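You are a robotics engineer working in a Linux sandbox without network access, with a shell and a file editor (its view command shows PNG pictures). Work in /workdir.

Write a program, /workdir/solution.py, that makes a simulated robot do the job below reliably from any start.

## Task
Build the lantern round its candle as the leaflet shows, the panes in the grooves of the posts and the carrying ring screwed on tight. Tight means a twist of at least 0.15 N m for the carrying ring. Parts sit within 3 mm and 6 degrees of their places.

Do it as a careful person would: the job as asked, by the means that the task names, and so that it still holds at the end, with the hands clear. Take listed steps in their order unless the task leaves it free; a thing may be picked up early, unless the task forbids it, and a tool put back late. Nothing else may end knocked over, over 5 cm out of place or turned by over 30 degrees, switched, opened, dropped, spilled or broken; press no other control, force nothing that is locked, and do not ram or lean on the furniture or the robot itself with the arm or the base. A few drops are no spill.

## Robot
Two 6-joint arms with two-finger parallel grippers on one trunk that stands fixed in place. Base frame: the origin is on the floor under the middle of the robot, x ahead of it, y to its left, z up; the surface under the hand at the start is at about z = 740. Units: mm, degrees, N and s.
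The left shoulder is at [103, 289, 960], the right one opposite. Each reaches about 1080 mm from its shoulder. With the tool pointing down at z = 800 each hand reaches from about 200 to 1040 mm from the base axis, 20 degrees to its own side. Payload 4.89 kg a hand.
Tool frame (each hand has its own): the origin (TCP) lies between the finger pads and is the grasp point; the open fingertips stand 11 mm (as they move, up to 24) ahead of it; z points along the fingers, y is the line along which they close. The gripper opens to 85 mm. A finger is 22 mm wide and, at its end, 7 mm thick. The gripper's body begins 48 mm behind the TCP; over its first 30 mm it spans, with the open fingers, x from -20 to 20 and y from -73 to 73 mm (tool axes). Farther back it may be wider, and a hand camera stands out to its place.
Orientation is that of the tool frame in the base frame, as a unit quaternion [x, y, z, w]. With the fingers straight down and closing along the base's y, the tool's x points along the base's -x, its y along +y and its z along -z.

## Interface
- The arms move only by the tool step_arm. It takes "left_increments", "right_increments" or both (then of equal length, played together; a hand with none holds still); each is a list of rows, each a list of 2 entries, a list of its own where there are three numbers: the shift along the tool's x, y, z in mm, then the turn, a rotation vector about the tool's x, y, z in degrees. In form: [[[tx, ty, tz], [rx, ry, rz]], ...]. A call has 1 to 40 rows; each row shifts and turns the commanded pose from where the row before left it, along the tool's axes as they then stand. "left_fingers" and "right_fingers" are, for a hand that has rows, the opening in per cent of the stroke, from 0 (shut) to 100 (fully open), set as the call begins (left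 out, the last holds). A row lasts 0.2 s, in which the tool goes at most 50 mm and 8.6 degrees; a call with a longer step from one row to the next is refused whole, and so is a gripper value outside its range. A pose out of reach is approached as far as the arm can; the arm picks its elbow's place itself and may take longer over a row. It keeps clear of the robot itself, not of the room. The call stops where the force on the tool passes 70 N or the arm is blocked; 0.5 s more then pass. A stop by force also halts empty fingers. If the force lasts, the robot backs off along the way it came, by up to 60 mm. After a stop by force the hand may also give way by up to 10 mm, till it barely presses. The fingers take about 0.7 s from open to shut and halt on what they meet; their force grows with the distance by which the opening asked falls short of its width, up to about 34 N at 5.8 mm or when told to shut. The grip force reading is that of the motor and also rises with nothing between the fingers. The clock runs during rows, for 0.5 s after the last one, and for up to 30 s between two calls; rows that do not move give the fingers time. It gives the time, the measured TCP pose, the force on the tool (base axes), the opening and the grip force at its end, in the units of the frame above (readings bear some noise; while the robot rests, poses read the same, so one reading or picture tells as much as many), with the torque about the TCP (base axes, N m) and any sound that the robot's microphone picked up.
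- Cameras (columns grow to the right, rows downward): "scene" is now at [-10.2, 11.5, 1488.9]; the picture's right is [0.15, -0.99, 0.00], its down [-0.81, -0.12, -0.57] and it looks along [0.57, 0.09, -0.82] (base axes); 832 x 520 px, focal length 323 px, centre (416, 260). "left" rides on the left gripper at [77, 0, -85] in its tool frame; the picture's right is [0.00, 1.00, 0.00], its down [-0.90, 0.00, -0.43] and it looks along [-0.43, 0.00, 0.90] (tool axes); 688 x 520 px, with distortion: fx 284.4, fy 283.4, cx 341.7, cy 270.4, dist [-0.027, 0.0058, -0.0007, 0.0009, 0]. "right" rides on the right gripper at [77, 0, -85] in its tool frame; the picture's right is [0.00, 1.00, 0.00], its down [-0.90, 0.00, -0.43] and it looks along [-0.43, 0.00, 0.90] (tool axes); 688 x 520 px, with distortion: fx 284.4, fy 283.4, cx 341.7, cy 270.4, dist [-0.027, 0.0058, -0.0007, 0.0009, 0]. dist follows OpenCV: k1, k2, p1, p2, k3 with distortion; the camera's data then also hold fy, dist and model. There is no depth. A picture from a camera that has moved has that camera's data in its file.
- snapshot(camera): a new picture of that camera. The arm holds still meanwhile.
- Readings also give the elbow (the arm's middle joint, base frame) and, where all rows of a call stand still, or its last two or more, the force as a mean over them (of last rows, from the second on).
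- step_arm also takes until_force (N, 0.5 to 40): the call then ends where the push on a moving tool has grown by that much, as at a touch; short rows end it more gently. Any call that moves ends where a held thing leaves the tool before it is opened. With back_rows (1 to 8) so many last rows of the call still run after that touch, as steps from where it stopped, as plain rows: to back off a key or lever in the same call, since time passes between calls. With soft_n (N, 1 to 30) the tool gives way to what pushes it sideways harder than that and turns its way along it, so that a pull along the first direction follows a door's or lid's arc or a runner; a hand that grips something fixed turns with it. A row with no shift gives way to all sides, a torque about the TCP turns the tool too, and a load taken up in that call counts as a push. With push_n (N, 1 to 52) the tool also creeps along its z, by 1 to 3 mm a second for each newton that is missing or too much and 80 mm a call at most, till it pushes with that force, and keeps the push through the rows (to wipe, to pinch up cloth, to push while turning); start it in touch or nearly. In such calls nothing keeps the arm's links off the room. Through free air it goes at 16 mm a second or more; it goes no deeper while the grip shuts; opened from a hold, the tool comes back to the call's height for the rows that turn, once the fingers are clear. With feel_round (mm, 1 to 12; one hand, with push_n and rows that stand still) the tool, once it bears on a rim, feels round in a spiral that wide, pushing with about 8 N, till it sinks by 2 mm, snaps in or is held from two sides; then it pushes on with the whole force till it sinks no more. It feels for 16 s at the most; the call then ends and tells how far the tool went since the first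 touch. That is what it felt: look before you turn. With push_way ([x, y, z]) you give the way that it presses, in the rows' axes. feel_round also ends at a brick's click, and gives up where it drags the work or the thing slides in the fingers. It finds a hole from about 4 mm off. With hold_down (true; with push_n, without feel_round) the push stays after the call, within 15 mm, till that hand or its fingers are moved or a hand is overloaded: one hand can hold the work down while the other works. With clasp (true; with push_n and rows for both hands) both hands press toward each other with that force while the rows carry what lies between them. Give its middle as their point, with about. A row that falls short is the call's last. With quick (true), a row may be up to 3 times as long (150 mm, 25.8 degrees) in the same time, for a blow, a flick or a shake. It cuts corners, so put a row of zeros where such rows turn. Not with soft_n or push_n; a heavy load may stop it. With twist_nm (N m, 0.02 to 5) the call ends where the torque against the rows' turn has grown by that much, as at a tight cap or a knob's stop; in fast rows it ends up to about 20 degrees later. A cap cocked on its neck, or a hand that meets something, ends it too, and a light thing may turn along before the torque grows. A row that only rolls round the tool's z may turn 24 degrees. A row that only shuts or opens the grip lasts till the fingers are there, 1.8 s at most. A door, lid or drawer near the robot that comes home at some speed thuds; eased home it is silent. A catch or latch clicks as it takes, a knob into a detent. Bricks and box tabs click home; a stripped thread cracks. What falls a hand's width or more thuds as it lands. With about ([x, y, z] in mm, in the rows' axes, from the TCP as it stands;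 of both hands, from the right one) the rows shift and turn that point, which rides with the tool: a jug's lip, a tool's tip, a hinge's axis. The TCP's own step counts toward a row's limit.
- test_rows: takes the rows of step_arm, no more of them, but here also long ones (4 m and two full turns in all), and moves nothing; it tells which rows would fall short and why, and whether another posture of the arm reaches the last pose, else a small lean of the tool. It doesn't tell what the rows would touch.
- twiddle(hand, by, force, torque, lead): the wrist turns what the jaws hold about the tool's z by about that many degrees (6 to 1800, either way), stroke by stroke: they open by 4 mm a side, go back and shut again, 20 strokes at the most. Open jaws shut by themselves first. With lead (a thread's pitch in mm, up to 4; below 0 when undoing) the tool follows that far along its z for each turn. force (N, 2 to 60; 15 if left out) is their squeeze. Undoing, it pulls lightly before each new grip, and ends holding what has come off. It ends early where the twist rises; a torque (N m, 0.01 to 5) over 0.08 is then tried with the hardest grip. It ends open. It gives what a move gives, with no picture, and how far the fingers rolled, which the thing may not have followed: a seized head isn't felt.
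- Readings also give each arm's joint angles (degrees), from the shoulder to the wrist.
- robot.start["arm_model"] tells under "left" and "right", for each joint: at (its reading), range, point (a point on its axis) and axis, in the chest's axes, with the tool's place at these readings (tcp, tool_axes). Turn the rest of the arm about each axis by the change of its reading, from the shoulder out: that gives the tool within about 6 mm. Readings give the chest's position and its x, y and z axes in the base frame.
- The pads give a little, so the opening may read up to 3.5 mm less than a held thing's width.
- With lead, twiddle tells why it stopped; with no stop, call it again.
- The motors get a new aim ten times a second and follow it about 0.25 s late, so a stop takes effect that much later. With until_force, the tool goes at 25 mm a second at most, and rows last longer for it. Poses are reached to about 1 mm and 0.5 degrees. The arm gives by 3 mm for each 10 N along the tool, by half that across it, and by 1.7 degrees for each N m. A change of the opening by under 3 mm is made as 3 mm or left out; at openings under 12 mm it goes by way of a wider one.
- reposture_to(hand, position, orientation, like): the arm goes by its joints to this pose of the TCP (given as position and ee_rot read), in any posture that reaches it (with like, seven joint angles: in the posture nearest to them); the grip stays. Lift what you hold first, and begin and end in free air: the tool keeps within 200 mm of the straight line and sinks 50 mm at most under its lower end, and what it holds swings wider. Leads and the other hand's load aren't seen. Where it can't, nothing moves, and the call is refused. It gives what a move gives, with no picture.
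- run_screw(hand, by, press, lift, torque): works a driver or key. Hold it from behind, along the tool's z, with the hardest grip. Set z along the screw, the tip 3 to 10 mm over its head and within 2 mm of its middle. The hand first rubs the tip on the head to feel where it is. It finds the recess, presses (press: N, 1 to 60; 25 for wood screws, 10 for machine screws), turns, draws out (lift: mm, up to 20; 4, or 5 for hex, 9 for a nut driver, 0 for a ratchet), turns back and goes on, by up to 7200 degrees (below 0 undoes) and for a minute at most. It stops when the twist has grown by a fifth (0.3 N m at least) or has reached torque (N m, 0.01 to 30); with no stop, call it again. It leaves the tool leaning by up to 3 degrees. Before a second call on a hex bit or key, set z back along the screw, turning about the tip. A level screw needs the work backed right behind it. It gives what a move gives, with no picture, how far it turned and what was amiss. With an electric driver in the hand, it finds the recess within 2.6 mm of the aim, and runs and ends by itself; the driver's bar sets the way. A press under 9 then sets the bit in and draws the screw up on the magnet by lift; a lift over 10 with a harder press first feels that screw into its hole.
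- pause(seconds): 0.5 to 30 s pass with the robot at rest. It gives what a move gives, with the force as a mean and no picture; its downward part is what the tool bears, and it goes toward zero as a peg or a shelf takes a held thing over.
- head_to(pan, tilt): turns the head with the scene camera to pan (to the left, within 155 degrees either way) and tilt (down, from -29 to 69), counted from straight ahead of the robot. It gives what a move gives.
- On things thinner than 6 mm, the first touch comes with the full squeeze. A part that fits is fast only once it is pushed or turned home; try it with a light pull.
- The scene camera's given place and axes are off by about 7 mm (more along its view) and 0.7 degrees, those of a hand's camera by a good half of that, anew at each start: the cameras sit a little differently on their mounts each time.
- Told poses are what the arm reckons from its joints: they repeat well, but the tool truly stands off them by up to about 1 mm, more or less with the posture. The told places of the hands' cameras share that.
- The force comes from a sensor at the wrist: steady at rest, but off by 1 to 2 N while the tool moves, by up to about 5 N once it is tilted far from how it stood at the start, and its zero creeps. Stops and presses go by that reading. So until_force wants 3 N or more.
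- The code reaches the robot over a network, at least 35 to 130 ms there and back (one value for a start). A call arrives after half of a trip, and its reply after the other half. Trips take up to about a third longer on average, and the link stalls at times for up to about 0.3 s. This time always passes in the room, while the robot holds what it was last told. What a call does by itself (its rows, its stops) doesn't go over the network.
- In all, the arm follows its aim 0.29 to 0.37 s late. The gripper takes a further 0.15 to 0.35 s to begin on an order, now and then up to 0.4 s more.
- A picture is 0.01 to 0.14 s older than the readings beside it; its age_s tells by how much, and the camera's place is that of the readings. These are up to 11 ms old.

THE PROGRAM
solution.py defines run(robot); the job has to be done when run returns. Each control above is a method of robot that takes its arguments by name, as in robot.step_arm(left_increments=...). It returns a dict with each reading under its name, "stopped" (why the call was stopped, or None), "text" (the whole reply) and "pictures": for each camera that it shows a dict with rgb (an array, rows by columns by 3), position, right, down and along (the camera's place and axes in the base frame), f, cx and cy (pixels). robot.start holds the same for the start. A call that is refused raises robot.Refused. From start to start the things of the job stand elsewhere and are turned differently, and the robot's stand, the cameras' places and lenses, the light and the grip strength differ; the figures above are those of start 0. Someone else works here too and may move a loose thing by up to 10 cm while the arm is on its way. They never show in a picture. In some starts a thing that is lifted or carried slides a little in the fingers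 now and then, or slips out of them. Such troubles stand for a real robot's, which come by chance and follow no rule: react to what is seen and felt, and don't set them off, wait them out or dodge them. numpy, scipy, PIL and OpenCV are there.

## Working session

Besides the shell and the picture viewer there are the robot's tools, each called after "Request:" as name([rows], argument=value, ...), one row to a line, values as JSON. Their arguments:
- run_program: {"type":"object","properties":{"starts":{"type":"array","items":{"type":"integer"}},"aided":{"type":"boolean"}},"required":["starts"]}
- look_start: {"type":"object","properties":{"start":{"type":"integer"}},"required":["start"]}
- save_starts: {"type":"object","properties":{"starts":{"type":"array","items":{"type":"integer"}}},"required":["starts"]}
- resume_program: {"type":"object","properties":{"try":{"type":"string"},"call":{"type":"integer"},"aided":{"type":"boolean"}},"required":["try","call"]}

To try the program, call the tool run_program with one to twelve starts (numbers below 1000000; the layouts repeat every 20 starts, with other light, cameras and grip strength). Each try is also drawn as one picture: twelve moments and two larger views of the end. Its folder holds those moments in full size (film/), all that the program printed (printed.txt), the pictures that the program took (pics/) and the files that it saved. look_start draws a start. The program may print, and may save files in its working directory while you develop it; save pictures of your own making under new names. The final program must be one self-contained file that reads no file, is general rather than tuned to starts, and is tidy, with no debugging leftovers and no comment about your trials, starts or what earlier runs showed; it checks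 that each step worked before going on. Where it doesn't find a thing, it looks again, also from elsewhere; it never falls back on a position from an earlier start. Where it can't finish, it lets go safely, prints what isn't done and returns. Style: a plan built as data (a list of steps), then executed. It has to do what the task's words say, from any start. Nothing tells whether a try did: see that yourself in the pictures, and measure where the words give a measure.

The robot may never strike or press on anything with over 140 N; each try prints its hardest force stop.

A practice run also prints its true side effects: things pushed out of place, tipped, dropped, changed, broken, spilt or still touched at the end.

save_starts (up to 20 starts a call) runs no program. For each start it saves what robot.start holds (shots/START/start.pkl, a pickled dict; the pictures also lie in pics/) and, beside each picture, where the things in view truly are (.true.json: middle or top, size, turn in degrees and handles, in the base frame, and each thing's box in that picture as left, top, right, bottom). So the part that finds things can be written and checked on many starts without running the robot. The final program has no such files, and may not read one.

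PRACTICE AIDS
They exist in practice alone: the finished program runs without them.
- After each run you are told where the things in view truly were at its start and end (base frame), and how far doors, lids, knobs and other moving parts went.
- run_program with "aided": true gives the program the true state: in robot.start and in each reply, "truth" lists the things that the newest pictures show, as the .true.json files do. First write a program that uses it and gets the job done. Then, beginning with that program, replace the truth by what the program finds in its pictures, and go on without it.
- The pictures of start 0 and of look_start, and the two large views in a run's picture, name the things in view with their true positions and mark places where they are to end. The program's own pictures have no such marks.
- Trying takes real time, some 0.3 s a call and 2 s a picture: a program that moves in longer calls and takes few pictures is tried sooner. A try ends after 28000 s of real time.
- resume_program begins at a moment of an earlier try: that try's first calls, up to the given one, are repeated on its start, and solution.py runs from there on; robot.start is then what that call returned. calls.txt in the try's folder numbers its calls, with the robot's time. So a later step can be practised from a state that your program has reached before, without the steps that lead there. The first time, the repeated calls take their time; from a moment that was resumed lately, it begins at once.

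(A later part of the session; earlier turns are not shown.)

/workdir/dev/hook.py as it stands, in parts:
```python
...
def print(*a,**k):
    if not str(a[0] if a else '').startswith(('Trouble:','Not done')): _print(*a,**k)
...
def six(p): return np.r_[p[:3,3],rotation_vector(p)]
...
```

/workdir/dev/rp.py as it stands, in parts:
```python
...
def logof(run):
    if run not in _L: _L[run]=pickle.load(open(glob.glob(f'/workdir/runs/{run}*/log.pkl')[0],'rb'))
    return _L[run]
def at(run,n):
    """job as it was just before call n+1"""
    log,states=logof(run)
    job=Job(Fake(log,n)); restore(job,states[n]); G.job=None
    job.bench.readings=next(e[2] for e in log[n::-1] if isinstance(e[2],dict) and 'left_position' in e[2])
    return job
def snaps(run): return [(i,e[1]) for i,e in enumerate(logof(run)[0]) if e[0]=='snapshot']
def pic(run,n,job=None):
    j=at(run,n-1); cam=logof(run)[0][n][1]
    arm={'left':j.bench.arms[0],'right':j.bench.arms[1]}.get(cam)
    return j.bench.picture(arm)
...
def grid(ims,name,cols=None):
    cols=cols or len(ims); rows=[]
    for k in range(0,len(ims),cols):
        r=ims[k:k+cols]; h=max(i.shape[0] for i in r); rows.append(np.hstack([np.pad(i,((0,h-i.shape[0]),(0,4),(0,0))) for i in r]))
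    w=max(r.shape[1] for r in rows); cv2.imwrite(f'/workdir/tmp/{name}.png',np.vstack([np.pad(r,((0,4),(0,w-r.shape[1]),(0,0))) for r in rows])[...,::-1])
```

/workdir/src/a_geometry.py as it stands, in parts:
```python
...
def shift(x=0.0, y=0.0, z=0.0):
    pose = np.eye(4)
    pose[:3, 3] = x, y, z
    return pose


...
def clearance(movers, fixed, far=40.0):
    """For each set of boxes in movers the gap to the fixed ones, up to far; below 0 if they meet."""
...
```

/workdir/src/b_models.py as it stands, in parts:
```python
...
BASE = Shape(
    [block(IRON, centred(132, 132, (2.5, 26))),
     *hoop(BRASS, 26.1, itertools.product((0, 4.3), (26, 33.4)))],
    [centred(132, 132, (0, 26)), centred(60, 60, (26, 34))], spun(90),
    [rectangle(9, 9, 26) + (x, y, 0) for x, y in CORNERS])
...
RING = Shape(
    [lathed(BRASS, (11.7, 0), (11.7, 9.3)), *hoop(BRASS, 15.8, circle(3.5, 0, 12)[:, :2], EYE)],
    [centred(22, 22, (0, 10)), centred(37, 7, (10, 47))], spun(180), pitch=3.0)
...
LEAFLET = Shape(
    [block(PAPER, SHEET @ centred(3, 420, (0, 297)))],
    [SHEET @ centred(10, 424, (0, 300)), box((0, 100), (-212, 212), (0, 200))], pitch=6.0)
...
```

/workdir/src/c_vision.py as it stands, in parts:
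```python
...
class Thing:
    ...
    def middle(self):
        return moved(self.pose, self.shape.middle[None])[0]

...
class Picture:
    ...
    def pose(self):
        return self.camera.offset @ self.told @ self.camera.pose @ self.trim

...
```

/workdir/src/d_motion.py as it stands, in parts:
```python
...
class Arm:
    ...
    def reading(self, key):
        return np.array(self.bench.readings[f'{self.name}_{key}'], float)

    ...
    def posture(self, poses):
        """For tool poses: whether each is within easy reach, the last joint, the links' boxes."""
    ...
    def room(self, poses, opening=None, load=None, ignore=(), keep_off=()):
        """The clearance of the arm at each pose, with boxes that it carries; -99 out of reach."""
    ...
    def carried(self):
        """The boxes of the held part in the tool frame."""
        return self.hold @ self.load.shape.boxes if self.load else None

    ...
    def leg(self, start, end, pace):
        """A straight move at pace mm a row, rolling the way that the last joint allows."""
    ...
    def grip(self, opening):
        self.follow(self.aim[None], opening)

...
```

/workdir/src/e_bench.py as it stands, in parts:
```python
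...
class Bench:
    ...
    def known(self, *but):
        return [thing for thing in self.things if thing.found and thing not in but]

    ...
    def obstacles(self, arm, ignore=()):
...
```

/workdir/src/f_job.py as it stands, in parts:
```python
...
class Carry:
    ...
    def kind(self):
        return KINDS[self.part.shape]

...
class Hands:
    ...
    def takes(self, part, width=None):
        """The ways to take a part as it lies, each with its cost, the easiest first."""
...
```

```bash
cd /workdir && cat dev/hook.py dev/inject.py tmp/ch.py dev/rp.py dev/res.sh dev/build.sh dev/ed.py; ls runs | tail -30
```

```text
# ======== development hooks ========
import pickle, time, traceback, functools, os
np.set_printoptions(suppress=True, precision=1, linewidth=220)
TN={'battery candle':CANDLE,'corner post':POST,'framed pane':PANE,'lantern roof':ROOF,'vent hood':HOOD,'carrying ring':RING,'pane holder':PANE_HOLDER,'post holder':POST_HOLDER,'leaflet':LEAFLET,'lantern base':BASE}
class G: n=0; t=0; truth=[]; job=None; log=[]; states={}; depth=0
_print=print
def print(*a,**k):
    if not str(a[0] if a else '').startswith(('Trouble:','Not done')): _print(*a,**k)
def P(*a):
    line=f'[{G.n:3d} {G.t:5.0f}] '+' '.join(map(str,a))
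    if os.environ.get('REPLAY') or str(a[0])[:2] in ('!!','en','BA','RE','##') or getattr(G,'loud',0): print(line[:170],flush=True)
    if not os.environ.get('REPLAY'): open('dev.txt','a').write(line+'\n')
def six(p): return np.r_[p[:3,3],rotation_vector(p)]
def tr(thing):
    T=[t for t in G.truth if TN[t['name']] is thing.shape]
    if not T: return ''
    t=min(T,key=lambda t:length(thing.middle-t['centre'])); return f" true {t['centre']} tilt {t['tilt']} d={thing.middle-t['centre']}"
class Rec:
    def __init__(s,r): s._r=r; s.start=r.start; s.Refused=r.Refused; G.log.append(('start',None,pack(r.start)))
    def __getattr__(s,name):
        def f(**k):
            G.n+=1
            try: o=getattr(s._r,name)(**k)
            except s.Refused as e: G.log.append((name,None,str(e))); P('REFUSED',e); raise
            if o.get('truth'): G.truth=o['truth']
            G.t=o.get('time_s',G.t); G.log.append((name,k.get('camera'),pack(o)))
            if o.get('stopped') and 'as much as was asked' not in o['stopped']: P('STOP',o['stopped'][:110])
            if o.get('sound') or o.get('sounds'): P('SOUND',o.get('sound') or o.get('sounds'))
            return o
        return f
def pack(o):
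    o=dict(o); o['pictures']={c:{**p,'rgb':cv2.imencode('.png',np.asarray(p['rgb']))[1]} for c,p in (o.get('pictures') or {}).items()}; return o
def wrap(cls,name,before=None,after=None):
    f=getattr(cls,name)
    @functools.wraps(f)
    def g(*a,**k):
        if before:
            m=before(*a,**k)
            if m: P(m)
        try: r=f(*a,**k)
        except Trouble as e:
            if not getattr(e,'shown',0): e.shown=1; P(f'!! {name}: {type(e).__name__} {e}')
            raise
        if after:
            m=after(r,*a,**k)
            if m: P(m)
        return r
    setattr(cls,name,g)
_agree=agreement
def agreement(pictures,thing,others):
    G.agree=_agree(pictures,thing,others); return G.agree
G.agree=Marks(); G.marks=[]
_measure=measure
def measure(pictures,thing,others,*a,**k):
    r=_measure(pictures,thing,others,*a,**k); G.agree=r[1]; G.marks.append(r[1]); return r
MK=lambda m: f'{m.colours:.2f}/{m.outline:.2f}/{m.clarity:.2f}'
AG=lambda: MK(G.agree)
def state(job):
    b=job.bench; ix=lambda t: None if t is None else b.things.index(t)
    return dict(table=b.table,head=vars(b.head).copy(),things=[(t.pose,t.found,ix(t.support),t.slack) for t in b.things],arms=[dict(aim=a.aim,cam=vars(a.camera).copy(),load=ix(a.load),hold=a.hold,w=a.held_width) for a in b.arms],placed={PLAN.index(s):ix(t) for s,t in job.placed.items()},wary=b.wary,carry=(c:=job.hands.carry) and (b.arms.index(c.arm),ix(c.part),vars(c.grip).copy(),c.goal))
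def restore(job,s):
    b=job.bench; th=lambda i: None if i is None else b.things[i]
    b.table=s['table']; vars(b.head).update(s['head'])
    for t,(p,f,u,k) in zip(b.things,s['things']): t.pose,t.found,t.support,t.slack=p,f,th(u),k
    for a,d in zip(b.arms,s['arms']): a.aim=d['aim']; vars(a.camera).update(d['cam']); a.load=th(d['load']); a.hold=d['hold']; a.held_width=d['w']
    c=s.get('carry'); job.hands.carry=c and Carry(b.arms[c[0]],th(c[1]),Grip(**c[2]),c[3]); b.wary=s.get('wary',False)
    job.placed={PLAN[k]:th(i) for k,i in s['placed'].items()}
def _b_call(b,control,**k):
    if G.job: G.states[G.n]=state(G.job)
wrap(Bench,'call',_b_call)
_init=Job.__init__
def _ji(s,robot): _init(s,robot); G.job=s
Job.__init__=_ji
wrap(Bench,'locate',before=lambda b,t,pics: setattr(G,'was',t.middle),after=lambda r,b,t,pics,*a,**k: f'locate {t.name} {r} {len(pics)}p {t.middle} z.z={t.pose[2,2]:.2f}{tr(t)}' if (G.n>8 and length(G.was-t.middle)>5 or not r) else None)
_cand=Bench.candidates
def _c2(b,t,pics,rests,tumbled=False):
    r=list(_cand(b,t,pics,rests,tumbled))
    if G.n>8: P(f' cand {t.name} {len(pics)}p tumbled={tumbled}',' | '.join(f'{MK(m)} {x.middle.round()} {x.pose[2,2]:.2f}' for x,m in sorted(r,key=lambda e:-e[1].merit)[:2]))
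    return r
Bench.candidates=_c2
wrap(Bench,'hunt',before=lambda b,t,*a: f'hunt {t.name} from {t.middle}',after=lambda r,b,t,*a: f'## hunted {t.name} {AG()} {t.middle} z.z={t.pose[2,2]:.2f} in {t.support and t.support.name}{tr(t)}')
wrap(Bench,'confirm',after=lambda r,b,t,pics,*a,**k: f'confirm {t.name} NO {AG()} {t.middle}{tr(t)}' if not r else f'confirm {t.name} weak {AG()}' if G.agree.worst<.62 else None)
wrap(Bench,'calibrate',after=lambda r,b,a: f'cal {a.name} {np.round(six(a.camera.pose),2)} base {six(r[0])}')
wrap(Bench,'survey',after=lambda r,b: f'survey head {six(b.head.pose)} table {corners(b.table).min(0)} {corners(b.table).max(0)} leaflet {six(b.things[0].pose)}')
wrap(Job,'do',before=lambda j,s: f'== {s.title}')
wrap(Hands,'sight',after=lambda r,j,t,pics: f'sight {MK(G.marks[-1])} {t.middle} tilt {angle(t.pose[:3,2],UP):.1f}{tr(t)}')
wrap(Hands,'grasp',before=lambda j,c: f'take {c.arm.name} {c.part.name} cost {c.grip.cost:.0f} tool tilt {angle((c.part.pose@c.grip.pose)[:3,2],-UP):.0f}',after=lambda r,j,c: f'held {c.arm.opening} F {c.arm.reading("grip_force")} {six(c.arm.hold@c.grip.pose)}')
_fit=fit
def fit(pictures,things,freedoms,*a,**k):
    _fit(pictures,things,freedoms,*a,**k); G.fitted=things[-1].pose; G.pics=pictures
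def _rel(arm,pose,g):
    t=arm.load; d=inverse(arm.pose)@pose; return np.r_[(moved(d,t.foot[None])-moved(g,t.foot[None]))[0],rotation_vector(d@inverse(g))]
wrap(Hands,'measure_load',after=lambda r,j,arm,pics,g: f'in hand seen {_rel(arm,G.fitted,g)} used {_rel(arm,arm.load.pose,g)[:3]} ag {MK(_agree(G.pics,replace(arm.load,pose=G.fitted),j.bench.known(arm.load)))}{tr(arm.load)}')
def _mb(j,arm): G.base=j.bench.base.pose
wrap(Job,'look_at_lantern',_mb,lambda r,j,arm: f'BASE MOVED {six(j.bench.base.pose)}' if j.bench.base.pose is not G.base else None)
wrap(Arm,'feel',after=lambda r,a,goal,force,*x,**k: f'feel {"touch" if r else "free"} z {a.pose[2,3]:.1f} left {length(goal[:3,3]-a.pose[:3,3]):.1f} F {a.reading("wrist_force")}' if r or a.load else None)
wrap(Hands,'lower',after=lambda r,h,c,g,p,d: None if r else f'miss {p}')
wrap(Hands,'lay',before=lambda h,t: f'lay {t.name}')
wrap(Hands,'hand_over',before=lambda h,t,*a: f'## hand over {t.name}')
wrap(Job,'check',after=lambda r,j,s,t,pics: f'check {r} {MK(G.marks[-2])} free {MK(G.marks[-1])}{tr(t)}')
wrap(Arm,'follow',after=lambda r,a,path,*x,**k: f'twist {a.reading("moment")[2]:.2f} roll {a.posture(a.pose)[1]:.0f} z {a.pose[2,3]:.1f} o {a.opening}' if k.get('rest')==2 or 'twist_nm' in k else None)
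for _c,_n in ((Arm,'travel'),(Arm,'park'),(Arm,'line'),(Job,'set_in'),(Job,'screw'),(Job,'fetch'),(Job,'watch'),(Job,'find_lost')): wrap(_c,_n)
_run=run
def run(robot):
    t0=time.time()
    try: (globals().get('dev_run') or _run)(Rec(robot))
    except Exception: traceback.print_exc(file=__import__('sys').stdout)
    finally:
        if not os.environ.get('REPLAY'): pickle.dump((G.log,G.states),open('log.pkl','wb'))
        P('end; placed',G.job and len(G.job.placed),'real',round(time.time()-t0),'cpu',round(time.process_time()))
def resumed(robot,run,n):
    import glob
    log,states=pickle.load(open(glob.glob(f'/workdir/runs/{run}*/log.pkl')[0],'rb'))
    last=next(e[2] for e in log[n::-1] if isinstance(e[2],dict) and 'left_position' in e[2])
    robot.start={**log[0][2],**last}
    G.log[:]=log[:n+1]; G.states.update({k:v for k,v in states.items() if k<=n}); G.n=n
    job=Job(robot); restore(job,states[n]); return job
# forced drops for practising the recovery
_set_in=Job.set_in
def _inj(job,step,carry):
    rng=G.__dict__.get('rng') or np.random.default_rng(int(abs(job.bench.base.pose[:2,3].sum())*1000)); G.rng=rng
    done=G.__dict__.get('injected') or {}; G.injected=done
    if done.get(step,0)<1 and rng.random()<CHANCE.get(carry.part.name,0):
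        done[step]=1; arm=carry.arm
        path=arm.route(shift(z=carry.kind.depth+14)@carry.goal@inverse(arm.hold)); f=rng.uniform(0.1,1)
        arm.follow(path[:max(1,int(f*len(path)))])
        P(f'## DROP {carry.part.name} at {f:.2f} {carry.part.middle}')
        arm.play(np.array([arm.aim]*6),carry.grip.width+14)
        lost,arm.load=arm.load,None; lost.found=False
        raise Trouble('dropped')
    done[step]=1
    return _set_in(job,step,carry)
Job.set_in=_inj
CHANCE={'candle':.5,'post':.35,'pane':0,'roof':.4,'vent hood':.4,'carrying ring':.3}
"""Offline: rebuild the job at a call of a logged run."""
import os, pickle, glob, sys
os.environ['REPLAY']='1'
src=''.join(open(f).read() for f in sorted(glob.glob('/workdir/src/*.py')))+open('/workdir/dev/hook.py').read()
exec(compile(src,'sol','exec'),globals())
def unpack(o):
    o=dict(o); o['pictures']={c:{**p,'rgb':cv2.imdecode(p['rgb'],cv2.IMREAD_UNCHANGED)} for c,p in (o.get('pictures') or {}).items()}; return o
class Fake:
    class Refused(Exception): pass
    def __init__(s,log,n):
        s.log,s.n=log,n; s.start=unpack(log[0][2])
    def __getattr__(s,name):
        def f(**k):
            s.n+=1; e=s.log[s.n]
            assert e[0]==name,(s.n,e[0],name)
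            if e[2].get('truth'): G.truth=e[2]['truth']
            return unpack(e[2])
        return f
_L={}
def logof(run):
    if run not in _L: _L[run]=pickle.load(open(glob.glob(f'/workdir/runs/{run}*/log.pkl')[0],'rb'))
    return _L[run]
def at(run,n):
    """job as it was just before call n+1"""
    log,states=logof(run)
    job=Job(Fake(log,n)); restore(job,states[n]); G.job=None
    job.bench.readings=next(e[2] for e in log[n::-1] if isinstance(e[2],dict) and 'left_position' in e[2])
    return job
def snaps(run): return [(i,e[1]) for i,e in enumerate(logof(run)[0]) if e[0]=='snapshot']
def pic(run,n,job=None):
    j=at(run,n-1); cam=logof(run)[0][n][1]
    arm={'left':j.bench.arms[0],'right':j.bench.arms[1]}.get(cam)
    return j.bench.picture(arm)
def overlay(p,things,others=(),crop=None,scale=2,reach=None,gain=1.0):
    im=np.clip(p.rgb*gain,0,255).astype(np.uint8)
    if crop is None:
        px=np.vstack([p.project(moved(t.pose,t.shape.points)) for t in things]); lo=np.maximum(px.min(0)-15,0).astype(int); hi=np.minimum(px.max(0)+15,im.shape[1::-1]).astype(int); crop=(*lo,*hi)
    x0,y0,x1,y1=crop; im=cv2.resize(im[y0:y1,x0:x1],None,fx=scale,fy=scale,interpolation=cv2.INTER_CUBIC)
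    for t in things:
        e=visible_edges(p,t,others)
        for q,o in zip(p.project(e[0]),e[3]):
            cv2.circle(im,tuple((((q-(x0,y0))+0.5)*scale-0.5).round().astype(int).tolist()),1,(255,0,0) if o else (0,255,255),-1)
    return im
def grid(ims,name,cols=None):
    cols=cols or len(ims); rows=[]
    for k in range(0,len(ims),cols):
        r=ims[k:k+cols]; h=max(i.shape[0] for i in r); rows.append(np.hstack([np.pad(i,((0,h-i.shape[0]),(0,4),(0,0))) for i in r]))
    w=max(r.shape[1] for r in rows); cv2.imwrite(f'/workdir/tmp/{name}.png',np.vstack([np.pad(r,((0,4),(0,w-r.shape[1]),(0,0))) for r in rows])[...,::-1])
#!/bin/bash
# build a program that goes on from call $2 of run $1
cd /workdir; printf "def dev_run(robot):\n    execute(resumed(robot,'$1',$2))\n" > tmp/res.py; dev/build.sh tmp/res.py
#!/bin/bash
cd /workdir; if [ "$1" = final ]; then cat src/*.py > solution.py; else cat src/*.py dev/hook.py $@ > solution.py; fi
python3 -c "import ast;ast.parse(open('/workdir/solution.py').read())" && wc -l solution.py
A,B,C,D,E_,F=['/workdir/src/'+n for n in ('a_geometry.py','b_models.py','c_vision.py','d_motion.py','e_bench.py','f_job.py')]
H='/workdir/dev/hook.py'
def sub(path, old, new):
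    s=open(path).read(); assert s.count(old)==1,(path,old[:60],s.count(old)); open(path,'w').write(s.replace(old,new))
def between(path, a, b, new):
    s=open(path).read(); i=s.index(a); j=s.index(b,i) if b else len(s); open(path,'w').write(s[:i]+new+s[j:])
024_start4
024_start5
024_start6
024_start7
024_start8
024_start9
025_start0
025_start10
025_start11
025_start12
025_start13
025_start14
025_start3
025_start4
025_start6
025_start7
025_start8
025_start9
026_start0
026_start10
026_start11
026_start12
026_start14
026_start15
026_start16
026_start17
026_start18
026_start19
026_start8
026_start9
```

```bash
cd /workdir && for s in 0 12 17; do echo "=== $s"; grep -v "^\[.*\] \(twist\|feel free\)" runs/026_start$s/dev.txt | cut -c1-170 | awk '/no clear way/{c++} c<2' | tail -14; done
```

```text
=== 0
[ 36    94] sight 0.92/0.97/0.80 [310.5  84.6 785.6] tilt 0.0 true [310.0, 84.0, 784.0] tilt 0 d=[0.5 0.6 1.6]
[ 38   100] sight 0.93/0.97/0.80 [310.5  84.6 785.6] tilt 0.0 true [310.0, 84.0, 784.0] tilt 0 d=[0.5 0.6 1.6]
[ 41   109] held 49.9 F 34.0 [ 0.4  0.  -1.7 -0.   0.  -0. ]
[ 45   115] in hand seen [-0.7  0.7 16.3  0.4  2.5 -0. ] used [-0.2  0.1 16.3] ag 0.61/0.31/0.20 true [479.0, 103.0, 816.0] tilt 55 d=[12.  -3.  -0.2]
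[ 48   128] feel touch z 842.6 left 2.4 F [-0.5 -0.3  0.5]
[ 49   130] miss (0, 0)
[ 52   132] in hand seen [28.3  1.2  9.  -0.1 22.1 -0. ] used [28.2  1.2  9. ] ag 0.79/0.29/0.20 true [479.0, 103.0, 833.0] tilt 53 d=[0.6 1.1 4.1]
[ 56   142] feel touch z 845.4 left 6.8 F [ 0.6 -1.1 -0.3]
[ 57   144] miss (0, 1.5)
[ 60   145] in hand seen [47.7  0.2 -3.  -0.  54.   0. ] used [47.6  0.2 -3. ] ag 0.93/0.95/0.80 true [491.0, 99.0, 829.0] tilt 32 d=[0.6 0.4 0.8]
[ 65   157] feel touch z 841.8 left 3.5 F [ 1.3 -2.2 -2.5]
[ 66   158] miss (0, -1.5)
[ 67   162] !! travel: Trouble the left arm finds no clear way
[ 67   162] == set the candle in the ring of the base
=== 12
[292   741] take right vent hood cost 204 tool tilt 0
[294   744] sight 1.00/0.98/0.78 [ 426.1 -211.1  746.6] tilt 0.0 true [426.0, -210.0, 745.0] tilt 0 d=[ 0.1 -1.1  1.6]
[296   753] sight 1.00/0.90/0.76 [ 425.9 -210.8  746.6] tilt 0.0 true [426.0, -210.0, 745.0] tilt 0 d=[-0.1 -0.8  1.6]
[300   762] held 52.2 F 25.1 [ 0.3  0.  -0.6  0.  -0.1  0. ]
[304   770] in hand seen [ 0.5 -0.2 -0.   0.1  0.1  0. ] used [ 0. -0. -0.] ag 0.97/0.99/0.77 true [490.0, -51.0, 1002.0] tilt 0 d=[-0.3  0.   0.5]
[311   781] feel touch z 986.9 left 5.0 F [0.4 0.6 0.9]
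[315   785] check True 0.96/0.93/0.74 free 0.96/0.94/0.76 true [490.0, -51.0, 970.0] tilt 0 d=[-0.5  0.6  1.1]
[315   785] == screw the carrying ring on tight
[315   785] lay carrying ring
[315   785] take left carrying ring cost 336 tool tilt 46
[316   790] !! travel: Trouble the left arm finds no clear way
[316   790] == screw the carrying ring on tight
[316   790] lay carrying ring
[316   790] take left carrying ring cost 336 tool tilt 46
=== 17
[338   834] check True 0.97/0.88/0.62 free 0.97/0.86/0.60 true [590.0, -101.0, 970.0] tilt 0 d=[-0.6  0.9  0.3]
[338   834] == screw the carrying ring on tight
[338   834] lay carrying ring
[338   834] take left carrying ring cost 336 tool tilt 46
[340   842]  cand carrying ring 1p tumbled=False 0.93/0.66/0.34 [ 405. -212.  748.] -0.22 | 0.77/0.45/0.16 [ 397. -217.  748.] -0.22
[340   842] sight 0.93/0.66/0.34 [ 404.7 -212.2  748.5] tilt 102.6 true [404.0, -213.0, 748.0] tilt 102 d=[0.7 0.8 0.5]
[342   851]  cand carrying ring 2p tumbled=False 0.95/0.60/0.37 [ 405. -212.  748.] -0.22 | 0.65/0.39/0.17 [ 397. -216.  748.] -0.22
[342   851] sight 0.96/0.61/0.37 [ 404.7 -212.3  748.5] tilt 102.6 true [404.0, -213.0, 748.0] tilt 102 d=[0.7 0.7 0.5]
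[346   862] held 37.2 F 36.6 [-0.7 -0.   1.5 -0.   0.1 -0. ]
[349   870] in hand seen [ 1.   0.1 -0.8 -0.1 -5.3  0.1] used [ 0.7  0.  -0.1] ag 0.88/0.83/0.76 true [437.0, -317.0, 787.0] tilt 1 d=[-0.2  0.1 -0.6]
[354   877] feel touch z 775.9 left 5.5 F [-2.5  0.1  1.7]
[357   881] sight 0.95/0.79/0.69 [ 435.7 -315.8  764.4] tilt 0.0 true [437.0, -317.0, 765.0] tilt 0 d=[-1.3  1.2 -0.6]
[357   881] !! park: Trouble the right arm finds no clear way
[357   881] == screw the carrying ring on tight
```

```bash
cd /workdir && grep -n -A14 "lay carrying" runs/026_start8/dev.txt | cut -c1-190 | head -30; diff <(sed -n '/def stand_up/,/^    def /p' runs/025_start3/solution.py) /dev/null | cut -c3-
```

```text
136:[308   736] lay carrying ring
137-[308   736] take right carrying ring cost 336 tool tilt 46
138-[311   749]  cand carrying ring 1p tumbled=False 0.98/0.70/0.55 [523. -55. 750.] -0.22
139-[311   749] sight 0.98/0.70/0.55 [523.5 -54.6 749.6] tilt 102.6 true [522.0, -53.0, 748.0] tilt 102 d=[ 1.5 -1.6  1.6]
140-[313   763] sight 0.97/0.73/0.56 [523.4 -54.5 749.6] tilt 102.6 true [522.0, -53.0, 748.0] tilt 102 d=[ 1.4 -1.5  1.6]
141-[317   772] held 37.5 F 28.0 [0.1 0.  1.  0.  0.2 0. ]
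142-[320   785] in hand seen [ 3.6 -0.3 -2.7  0.5  0.2  0.2] used [ 3.7 -0.  -2.5] ag 0.99/0.85/0.68 true [511.0, -153.0, 788.0] tilt 1 d=[ 1.6 -0.9  4.2]
143-[325   792] feel touch z 775.1 left 3.7 F [-2.5 -1.3  1. ]
144-[326   793] miss (0, 0)
145-[328   795] in hand seen [ 3.5 -0.4 -3.3  0.5  0.4  0.2] used [ 3.9 -0.1 -2.8] ag 0.98/0.83/0.67 true [511.0, -154.0, 783.0] tilt 1 d=[ 2.  -0.7  4.8]
146-[332   801] feel touch z 774.9 left 3.3 F [-2.2 -1.3  1.9]
147-[333   802] miss (0, 1.5)
148-[335   804] in hand seen [ 3.8 -0.6 -3.6  0.5  0.3  0.2] used [ 4.2 -0.1 -3. ] ag 0.98/0.83/0.68 true [512.0, -154.0, 783.0] tilt 1 d=[ 1.8 -0.6  4.7]
149-[341   811] feel touch z 775.1 left 3.5 F [-2.5 -1.4  1.2]
150-[342   813] miss (0, -1.5)
--
183:[409   898] lay carrying ring
184-[411   900] in hand seen [-1.  -0.4  0.   0.2 -0.1  0.1] used [-0.8 -0.   0.4] ag 0.98/0.86/0.69 true [498.0, -202.0, 783.0] tilt 1 d=[ 1.7 -0.9  4.1]
185-[415   905] feel touch z 775.0 left 3.4 F [-2.2 -1.6  1.1]
186-[416   907] miss (0, 0)
187-[418   908] in hand seen [-0.3 -0.2 -0.2  0.2 -0.1  0.1] used [-0.1 -0.   0.1] ag 0.97/0.84/0.67 true [498.0, -203.0, 783.0] tilt 1 d=[ 2.  -0.4  4.8]
188-[423   915] feel touch z 775.3 left 4.5 F [-1.9 -1.7  2. ]
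189-[424   916] miss (0, 1.5)
190-[426   918] in hand seen [-0.5 -0.1 -0.2  0.2 -0.1  0.1] used [-0.2 -0.   0.1] ag 0.98/0.84/0.68 true [497.0, -203.0, 782.0] tilt 1 d=[ 2.6 -0.2  4.7]
191-[431   925] feel touch z 775.0 left 3.6 F [-2.3 -2.1  1.9]
192-[432   926] miss (0, -1.5)
193-[434   928] in hand seen [-0.6 -0.  -0.3  0.2 -0.2  0.1] used [-0.3 -0.   0.2] ag 0.98/0.85/0.69 true [497.0, -203.0, 783.0] tilt 1 d=[ 2.6 -0.5  4.4]
194-[439   934] feel touch z 774.8 left 3.2 F [-1.8 -1.5  1.5]
195-[440   936] miss (1.5, 0)
196-[442   937] in hand seen [-0.6 -0.3 -0.1  0.2 -0.2  0.1] used [-0.4 -0.   0.3] ag 0.98/0.85/0.68 true [498.0, -203.0, 783.0] tilt 1 d=[ 2.  -0.4  4.3]
24d0
    def stand_up(self, part):
        """Stands a lying part on a free spot of the table."""
        bench = self.bench
        spots = part.middle[:2] + np.vstack([[0, 0], RANDOM.normal(0, 90, (150, 2))])
        spots = np.array([shift(*spot, bench.level) for spot in spots])
        spots = spots[np.abs(moved(inverse(bench.table), spots[:, :3, 3]))[:, :2].max(1) < 0.82]
        others = np.vstack([thing.boxes for thing in bench.known(part)])
        spots = spots[clearance(spots[:, None] @ centred(90, 90, (0, 200)), others) > 10][:40]
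        carry = self.choose(part, (spots[:, None] @ spun(30)).reshape(-1, 4, 4), 10)
        if carry is None:
            raise Trouble(f'the {part.name} cannot be reached where it lies')
        arm = carry.arm
        arm.other.park()
        self.take(carry)
        arm.travel(shift(z=20) @ carry.goal @ inverse(arm.hold))
        fit([bench.picture(arm)], [part], [Freedom(part, (2, 0.7, 2, 2, 8, 2), arm.pose @ shift(z=15))], bench.known(), 6.0)
        arm.hold = inverse(arm.pose) @ part.pose
        arm.line(shift(z=10) @ carry.goal @ inverse(arm.hold), 8.0)
        arm.feel(shift(z=-18) @ arm.aim, 3.5, 2.0)
        self.let_go(carry)
        part.pose, part.slack = shift(*(part.pose[:2, 3] - carry.goal[:2, 3])) @ carry.goal, STANDING
        self.sight(part, [bench.picture(arm)])

    def twist(self, arm):
```

```bash
cd /workdir && head -22 runs/026_start0/dev.txt | cut -c1-190; for s in 8 9 10 11 12 14 15 16 17 18 19; do grep -h -A12 "DROP candle" runs/026_start$s/dev.txt | grep -E "hunted|take|held|in hand|lay|check" | cut -c1-170 | sed "s/^/$s /"; done
```

```text
[ 18    43] cal left [ 4.1  1.2 -2.6  0.3  0.4  0.2] base [490.8  99.5 740.   -0.    0.1  -0.1]
[ 21    53] locate base True 1p [489.2  93.8 757.9] z.z=1.00 true [490.0, 100.0, 757.0] tilt 0 d=[-0.8 -6.2  0.9]
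[ 33    78] cal right [ 3.9  1.1 -5.3 -0.4  0.3  0.5] base [490.3 100.3 742.2   0.    0.   -0.1]
[ 33    78] locate post holder True 2p [427.4 408.2 755.1] z.z=1.00 true [426.0, 408.0, 754.0] tilt 0 d=[1.4 0.2 1.1]
[ 33    78] locate leaflet True 1p [ 740.9 -151.7  876.5] z.z=1.00 true [760.0, -153.0, 873.0] tilt 0 d=[-19.1   1.3   3.5]
[ 33    78] locate pane holder True 1p [621.9 364.6 753.1] z.z=1.00 true [621.0, 364.0, 752.0] tilt 0 d=[0.9 0.6 1.1]
[ 33    78] survey head [-8.4 -4.2 12.3 -0.3  0.5  0.4] table [ 270.6 -579.8  716.1] [976.  776.5 741.1] leaflet [ 765.2 -152.1  743.3    0.7    1.8   -4.6]
[ 33    78] == set the candle in the ring of the base
[ 34    90] take left candle cost 0 tool tilt 0
[ 36    94] sight 0.92/0.97/0.80 [310.5  84.6 785.6] tilt 0.0 true [310.0, 84.0, 784.0] tilt 0 d=[0.5 0.6 1.6]
[ 38   100] sight 0.93/0.97/0.80 [310.5  84.6 785.6] tilt 0.0 true [310.0, 84.0, 784.0] tilt 0 d=[0.5 0.6 1.6]
[ 41   109] held 49.9 F 34.0 [ 0.4  0.  -1.7 -0.   0.  -0. ]
[ 45   115] in hand seen [-0.7  0.7 16.3  0.4  2.5 -0. ] used [-0.2  0.1 16.3] ag 0.61/0.31/0.20 true [479.0, 103.0, 816.0] tilt 55 d=[12.  -3.  -0.2]
[ 48   128] feel touch z 842.6 left 2.4 F [-0.5 -0.3  0.5]
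[ 49   130] miss (0, 0)
[ 52   132] in hand seen [28.3  1.2  9.  -0.1 22.1 -0. ] used [28.2  1.2  9. ] ag 0.79/0.29/0.20 true [479.0, 103.0, 833.0] tilt 53 d=[0.6 1.1 4.1]
[ 56   142] feel touch z 845.4 left 6.8 F [ 0.6 -1.1 -0.3]
[ 57   144] miss (0, 1.5)
[ 60   145] in hand seen [47.7  0.2 -3.  -0.  54.   0. ] used [47.6  0.2 -3. ] ag 0.93/0.95/0.80 true [491.0, 99.0, 829.0] tilt 32 d=[0.6 0.4 0.8]
[ 65   157] feel touch z 841.8 left 3.5 F [ 1.3 -2.2 -2.5]
[ 66   158] miss (0, -1.5)
[ 67   162] !! travel: Trouble the left arm finds no clear way
9 [ 58   157] ## hunted candle 0.93/0.98/0.78 [347.7  -8.8 765.8] z.z=-0.00 in None true [347.0, -11.0, 765.0] tilt 90 d=[0.7 2.2 0.8]
9 [ 60   166] take right candle cost 138 tool tilt 45
9 [ 67   190] held 49.3 F 36.4 [-0.3  0.  -1.   0.  -0.1  0. ]
9 [ 71   197] in hand seen [ 3.3  0.2  2.   0.5 -0.6  0. ] used [2.8 0.1 1.5] ag 0.93/0.90/0.76 true [487.0, 0.0, 832.0] tilt 0 d=[0.2 1.1 0.2]
10 [ 58   161] ## hunted candle 0.88/0.96/0.75 [ 370.7 -425.   785.4] z.z=1.00 in None true [370.0, -426.0, 784.0] tilt 0 d=[0.7 1.  1.4]
10 [ 60   171] take right candle cost 0 tool tilt 0
10 [ 67   192] held 49.9 F 41.3 [-0.4  0.  -1.7  0.  -0.   0. ]
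10 [ 71   201] in hand seen [-0.2  0.5  0.1  0.3 -0.1 -0. ] used [-0.   0.   0.1] ag 0.86/0.91/0.77 true [490.0, -50.0, 830.0] tilt 0 d=[1.  0.2 1.4]
11 [ 60   187] ## hunted candle 0.89/0.99/0.87 [517.7  -6.9 800.5] z.z=-1.00 in None true [518.0, -8.0, 818.0] tilt 0 d=[ -0.3   1.1 -17.5]
11 [ 60   187] lay candle
11 [ 60   187] !! lay: Stuck the candle cannot be reached where it lies
11 [ 60   187] lay candle
11 [ 60   187] !! lay: Stuck the candle cannot be reached where it lies
14 [ 58   159] ## hunted candle 0.90/0.98/0.83 [554.8 -43.3 785.9] z.z=1.00 in None true [555.0, -43.0, 784.0] tilt 0 d=[-0.2 -0.3  1.9]
14 [ 60   171] take right candle cost 0 tool tilt 0
14 [ 67   192] held 49.6 F 27.6 [ 0.4  0.  -1.1 -0.  -0.  -0. ]
14 [ 71   197] in hand seen [-0.3 -0.6  0.3 -0.2  0.  -0. ] used [-0.  -0.1  0.3] ag 0.89/0.95/0.81 true [541.0, 50.0, 831.0] tilt 0 d=[-0.9 -0.3  1. ]
19 [ 58   160] ## hunted candle 0.88/0.96/0.74 [ 342.2 -197.5  785.7] z.z=1.00 in None true [342.0, -198.0, 784.0] tilt 0 d=[0.2 0.5 1.7]
19 [ 60   172] take right candle cost 0 tool tilt 0
19 [ 67   194] held 50.0 F 27.1 [-0.1  0.  -1.7 -0.  -0.2 -0. ]
19 [ 71   201] in hand seen [ 0.4  0.3  0.4  0.4 -0.   0. ] used [0.  0.  0.4] ag 0.89/0.93/0.77 true [490.0, 50.0, 830.0] tilt 0 d=[0.1 0.2 0.8]
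```

```bash
cd /workdir && cat > tmp/q.py <<'E'
exec(open('/workdir/dev/rp.py').read())
log,st=logof('026_start0')
for n in range(40,50):
    e=log[n]; o=e[2]
    if 'left_position' in o: print(n,e[0],o['time_s'],np.round(o['left_position'],1),np.round(o['left_wrist_force'],1),o['left_opening'],o['left_grip_force'],o.get('stopped'),[ (t['centre'],t['tilt']) for t in o.get('truth',[]) if 'candle' in t['name']])
    else: print(n,e[0],e[1],[ (t['centre'],t['tilt']) for t in o.get('truth',[]) if 'candle' in t['name']])
print(snaps('026_start0')[-9:])
ims=[pic('026_start0',n).rgb.astype(np.uint8) for n in (44,45)]
grid(ims,'a')
E
python3 tmp/q.py; sed -n 40,46p runs/026_start0/calls.txt | cut -c1-200
```

```text
40 step_arm 107.0 [311.4  84.4 794.3] [ 0.  -0.5  0.6] 70.6 0.0 None [([310.0, 84.0, 784.0], 0)]
41 step_arm 109.2 [311.4  84.4 794.5] [-0.2 -0.5  0.7] 49.9 34.0 None [([310.0, 85.0, 784.0], 0)]
42 step_arm 111.3 [311.2  84.3 824.5] [ 0.   0.2 -1.4] 49.5 32.9 None [([310.0, 86.0, 795.0], 1)]
43 step_arm 115.0 [491.1  99.3 840.8] [-3.6 -0.3  2.5] 49.1 32.2 None [([479.0, 103.0, 816.0], 55)]
44 snapshot left [([479.0, 103.0, 816.0], 55)]
45 snapshot right [([479.0, 103.0, 816.0], 55)]
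46 step_arm 124.7 [490.8  99.9 853.1] [ 0.2  0.1 -1.1] 49.1 32.3 None [([479.0, 103.0, 828.0], 54)]
47 step_arm 126.0 [490.7  99.5 847.5] [ 0.5 -0.3 -0.1] 49.1 32.2 None [([479.0, 103.0, 823.0], 54)]
48 step_arm 128.1 [490.7  99.7 841.5] [-0.5 -0.3  0.5] 49.1 32.2 stopped in row 7 (left hand): the force on the tool changed by as much as was asked; the commanded pose now lies on the row's line, as far along as the tool got [([479.0, 103.0, 817.0], 54)]
49 step_arm 129.9 [490.7  99.6 858.3] [ 0.3 -0.3 -1. ] 49.1 32.1 None [([479.0, 103.0, 833.0], 53)]
[(33, 'right'), (36, 'left'), (38, 'left'), (44, 'left'), (45, 'right'), (51, 'left'), (52, 'right'), (59, 'left'), (60, 'right')]
40 107.0 s step_arm
41 109.2 s step_arm
42 111.3 s step_arm
43 115.0 s step_arm
44 115.2 s snapshot
45 115.4 s snapshot
46 124.7 s step_arm
```

View /workdir/tmp/a.png

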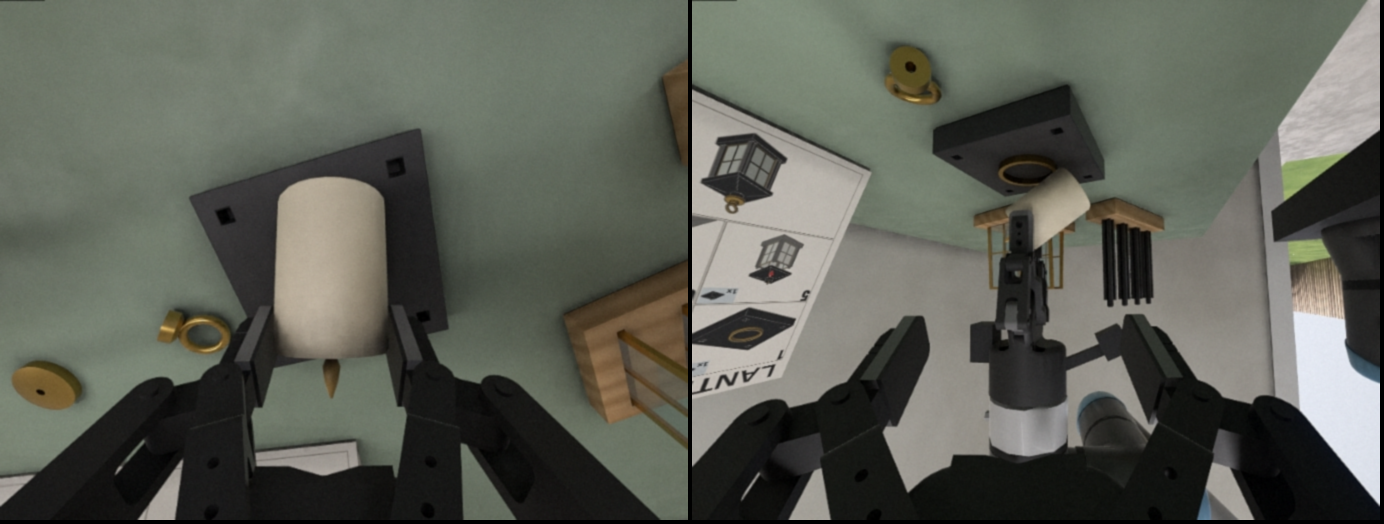

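```bash
cd /workdir && cat > tmp/q.py <<'E'
exec(open('/workdir/dev/rp.py').read())
def why(arm,pose,opening=None,load=None):
    b=arm.bench
    body=arm.body(pose[None],opening)[0]
    names=['table','wall','left','right']+[t.name for t in b.known(arm.load) for _ in t.shape.boxes]+['other%d'%i for i in range(16)]
    obs=b.obstacles(arm)
    g=np.array([[clearance(x[None],o[None]) for o in obs] for x in body])
    i,j=np.unravel_index(g.argmin(),g.shape)
    return arm.posture(pose)[0],round(float(arm.posture(pose)[1])),round(g.min(),1),i,names[j]
for run,n in (('026_start12',316),('026_start17',357),('026_start10',445)):
    j=at(run,n); b=j.bench
    print(run,[(t.name,t.middle.round()) for t in b.things if t.shape in (RING,BASE,LEAFLET)])
    for a in b.arms: print(a.name,six(a.aim),why(a,a.aim),a.reading('joint angles'))
E
python3 tmp/q.py; grep -n -B8 -m1 "no clear" runs/026_start10/dev.txt | cut -c1-150
```

```text
026_start12 [('leaflet', array([ 723., -316.,  874.])), ('base', array([489., -50., 759.])), ('carrying ring', array([ 332., -137.,  749.]))]
left [ 618.9  -15.5 1059.9  159.8   20.9  -66.2] (np.True_, 155, np.float64(40.0), np.int64(0), 'table') [  19.    57.1    0.    17.6   35.    66.7 -154.9]
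right [ 400. -520. 1120.   -0.  180.   -0.] (np.True_, -39, np.float64(40.0), np.int64(0), 'table') [-38.8 -22.7   0.  111.2  88.6  89.9 -38.7]
026_start17 [('leaflet', array([ 842., -417.,  873.])), ('base', array([ 589., -100.,  758.])), ('carrying ring', array([ 436., -316.,  764.]))]
left [ 383.4 -286.5  804.3   32.5  121.2  -17.1] (np.True_, -21, np.float64(36.4), np.int64(6), 'carrying ring') [ 63.7  55.4   0.   94.3 200.4 117.3  20.6]
right [ 581.6 -101.  1026.2    0.1  165.1   -0. ] (np.True_, 20, np.float64(31.5), np.int64(6), 'roof') [ 20.9  10.8   0.  100.3 125.2  95.2  20.2]
026_start10 [('leaflet', array([ 775., -345.,  872.])), ('base', array([491., -50., 759.])), ('carrying ring', array([ 471., -274.,  783.]))]
left [ 452.6 -273.9  791.1  158.3   -0.    85.6] (np.True_, 132, np.float64(30.0), np.int64(9), 'table') [  64.    60.9    0.    79.1  174.2  138.8 -131.6]
right [ 130. -720. 1150.   -0.  180.    0.] (np.True_, -103, np.float64(32.9), np.int64(0), 'other5') [-102.7  -29.8    0.   110.2   80.6   89.9 -102.8]
196-[436  1030] feel touch z 777.2 left 4.0 F [0.8 0.6 1.7]
197-[437  1031] miss (3.2, 0)
198-[439  1033] in hand seen [ 2.5  0.6 -1.   0.2  0.3  0. ] used [ 2.3  0.1 -1.4] ag 0.98/0.77/0.56 true [475.0, -275.0, 783.0] tilt 1 d=[-1.2  0.9  
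199-[444  1040] feel touch z 777.0 left 2.9 F [0.5 0.4 1.5]
200-[445  1041] miss (-3.2, 0)
201-[445  1041] !! lay: Trouble the carrying ring cannot be set down
202-[445  1041] == screw the carrying ring on tight
203-[445  1041] lay carrying ring
204:[445  1041] !! park: Trouble the right arm finds no clear way
```

```bash
cd /workdir && cat >> dev/rp.py <<'E'
def why(arm,pose,opening=None):
    b=arm.bench
    body=arm.body(pose[None],opening)[0]
    if arm.load: body=np.vstack([body,pose@arm.carried()])
    names=['table','wall','left','right']+['w1','w2']*b.wary+[t.name for t in b.known(arm.load) for _ in t.shape.boxes]+['other%d'%i for i in range(16)]
    obs=b.obstacles(arm)
    g=np.array([[clearance(x[None],o[None]) for o in obs] for x in body])
    i,j=np.unravel_index(g.argmin(),g.shape)
    return f'easy {arm.posture(pose)[0]} roll {arm.posture(pose)[1]:.0f} gap {g.min():.1f} box {i} {names[j]}'
E
cat > tmp/q.py <<'E'
exec(open('/workdir/dev/rp.py').read())
j=at('026_start12',316); b=j.bench; h=j.hands; carry=h.carry; arm=carry.arm; part=carry.part
print(arm.name,six(part.pose@carry.grip.pose),why(arm,part.pose@carry.grip.pose,carry.opening))
near = part.pose @ carry.grip.pose @ shift(z=-carry.kind.reach)
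height = max(45, b.level + 230 - near[2, 3])
hovers = np.array([shift(z=height * share) @ near @ shift(0, aside, -extra) for share, extra in ((1, 0), (0.6, 40), (0.3, 50), (0, 50), (0, 0)) for aside in (25, -25, 0)])
r=arm.room(hovers, carry.opening, ignore=[arm.other]); print(r)
goal=hovers[np.minimum(r,15).argmax()]; print(six(goal),why(arm,goal,carry.opening))
path=arm.leg(arm.aim,goal,40)
for p in path[::3]: print(six(p),why(arm,p,carry.opening))
for c,w in h.takes(part)[:60:6]: print(round(c),w.arm.name,w.grip.cost,six(part.pose@w.grip.pose))
E
python3 tmp/q.py
```

```text
left [ 327.  -145.6  766.9 -137.1  -76.3  -44. ] easy True roll 53 gap -34.8 box 5 other0
[40.  40.  40.  40.  40.  40.  40.  40.  40.  40.  40.  40.  39.5 39.5 39.5]
[ 332.9 -183.5  971.1 -137.1  -76.3  -44. ] easy True roll 52 gap 3.3 box 4 other0
[ 610.9  -20.2 1057.5  162.    22.9  -64.4] easy True roll 152 gap 40.0 box 0 table
[ 547.4  -57.5 1037.7 -163.9  -37.2   42.2] easy True roll 129 gap 40.0 box 0 table
[ 475.9  -99.5 1015.5 -156.1  -51.4   13.7] easy True roll 104 gap 27.3 box 9 vent hood
[ 404.4 -141.5  993.3 -147.1  -64.6  -15. ] easy True roll 78 gap 40.0 box 0 table
[ 340.9 -178.8  973.6 -138.2  -75.1  -40.8] easy True roll 55 gap 19.2 box 4 other0
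587 right 416.0 [ 330.1 -140.7  765.7   87.4 -157.     0.3]
616 left 336.0 [ 325.4 -148.3  765.7 -129.8  -72.3  -54.6]
627 left 356.0 [ 327.  -145.6  766.9 -137.1  -76.3  -44. ]
645 right 450.0 [ 329.6 -141.4  766.8   79.9 -143.6   12.2]
651 left 368.0 [ 326.7 -146.1  767.7  -71.6  128.7   23. ]
656 left 440.0 [ 330.1 -140.7  767.7  157.1   87.4   -0.6]
672 left 414.0 [ 327.8 -144.4  767.3  -82.1  147.5    9.1]
```

```bash
cd /workdir && grep -A12 "DROP post" runs/026_start16/dev.txt | cut -c1-150 | head -24; cat > tmp/q.py <<'E'
exec(open('/workdir/dev/rp.py').read())
r='026_start16'
s=[n for n,c in snaps(r) if n>=88][:3]
ims=[pic(r,n).rgb.astype(np.uint8)[60:420,150:530] for n in s]
r='026_start15'
s=[n for n,c in snaps(r) if n<=102][-3:]
ims+=[pic(r,n).rgb.astype(np.uint8)[60:420,150:530] for n in s]
grid(ims,'a',3)
E
python3 tmp/q.py
```

```text
[ 87   244] ## DROP post at 0.90 [581.8  23.  862.8]
[ 88   246] !! do: Trouble dropped
[ 88   246] == stand the near right post in its socket
[ 90   251] hunt post from [581.8  23.  862.8]
[ 97   266]  cand post 3p tumbled=False 0.43/0.29/0.23 [ 824. -454.  749.] -0.00 | 0.18/0.67/0.21 [ 763. -395.  749.] 0.00
[ 97   266]  cand post 3p tumbled=True 0.64/0.41/0.34 [ 754. -320.  822.] 0.85 | 0.46/0.42/0.32 [ 775. -336.  828.] 0.96
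[108   321]  cand post 1p tumbled=False 0.00/0.00/0.00 [ 853. -406.  749.] 0.00 | 0.00/0.00/0.00 [ 840. -394.  749.] 0.00
[108   321]  cand post 1p tumbled=True 0.96/0.71/0.66 [ 726. -377.  826.] -0.85 | 0.92/0.71/0.63 [ 729. -332.  831.] 0.88
[118   363]  cand post 1p tumbled=False 0.00/0.00/0.00 [ 836. -419.  749.] 0.00 | 0.00/0.00/0.00 [ 840. -390.  749.] 0.00
[118   363]  cand post 1p tumbled=True 0.00/0.00/0.00 [ 822. -395.  767.] 0.28 | 0.00/0.00/0.00 [ 829. -393.  756.] 0.13
[121   381]  cand post 1p tumbled=False 0.00/0.00/0.00 [ 863. -237.  749.] 0.00 | 0.00/0.00/0.00 [ 936. -254.  749.] 0.00
[121   381]  cand post 1p tumbled=True 0.72/0.66/0.56 [ 789. -127.  846.] -0.57 | 0.40/0.48/0.42 [ 781. -113.  854.] 0.48
[132   423]  cand post 1p tumbled=False 0.30/0.26/0.15 [ 822. -351.  749.] 0.00 | 0.00/0.00/0.00 [ 841. -378.  749.] 0.00
```

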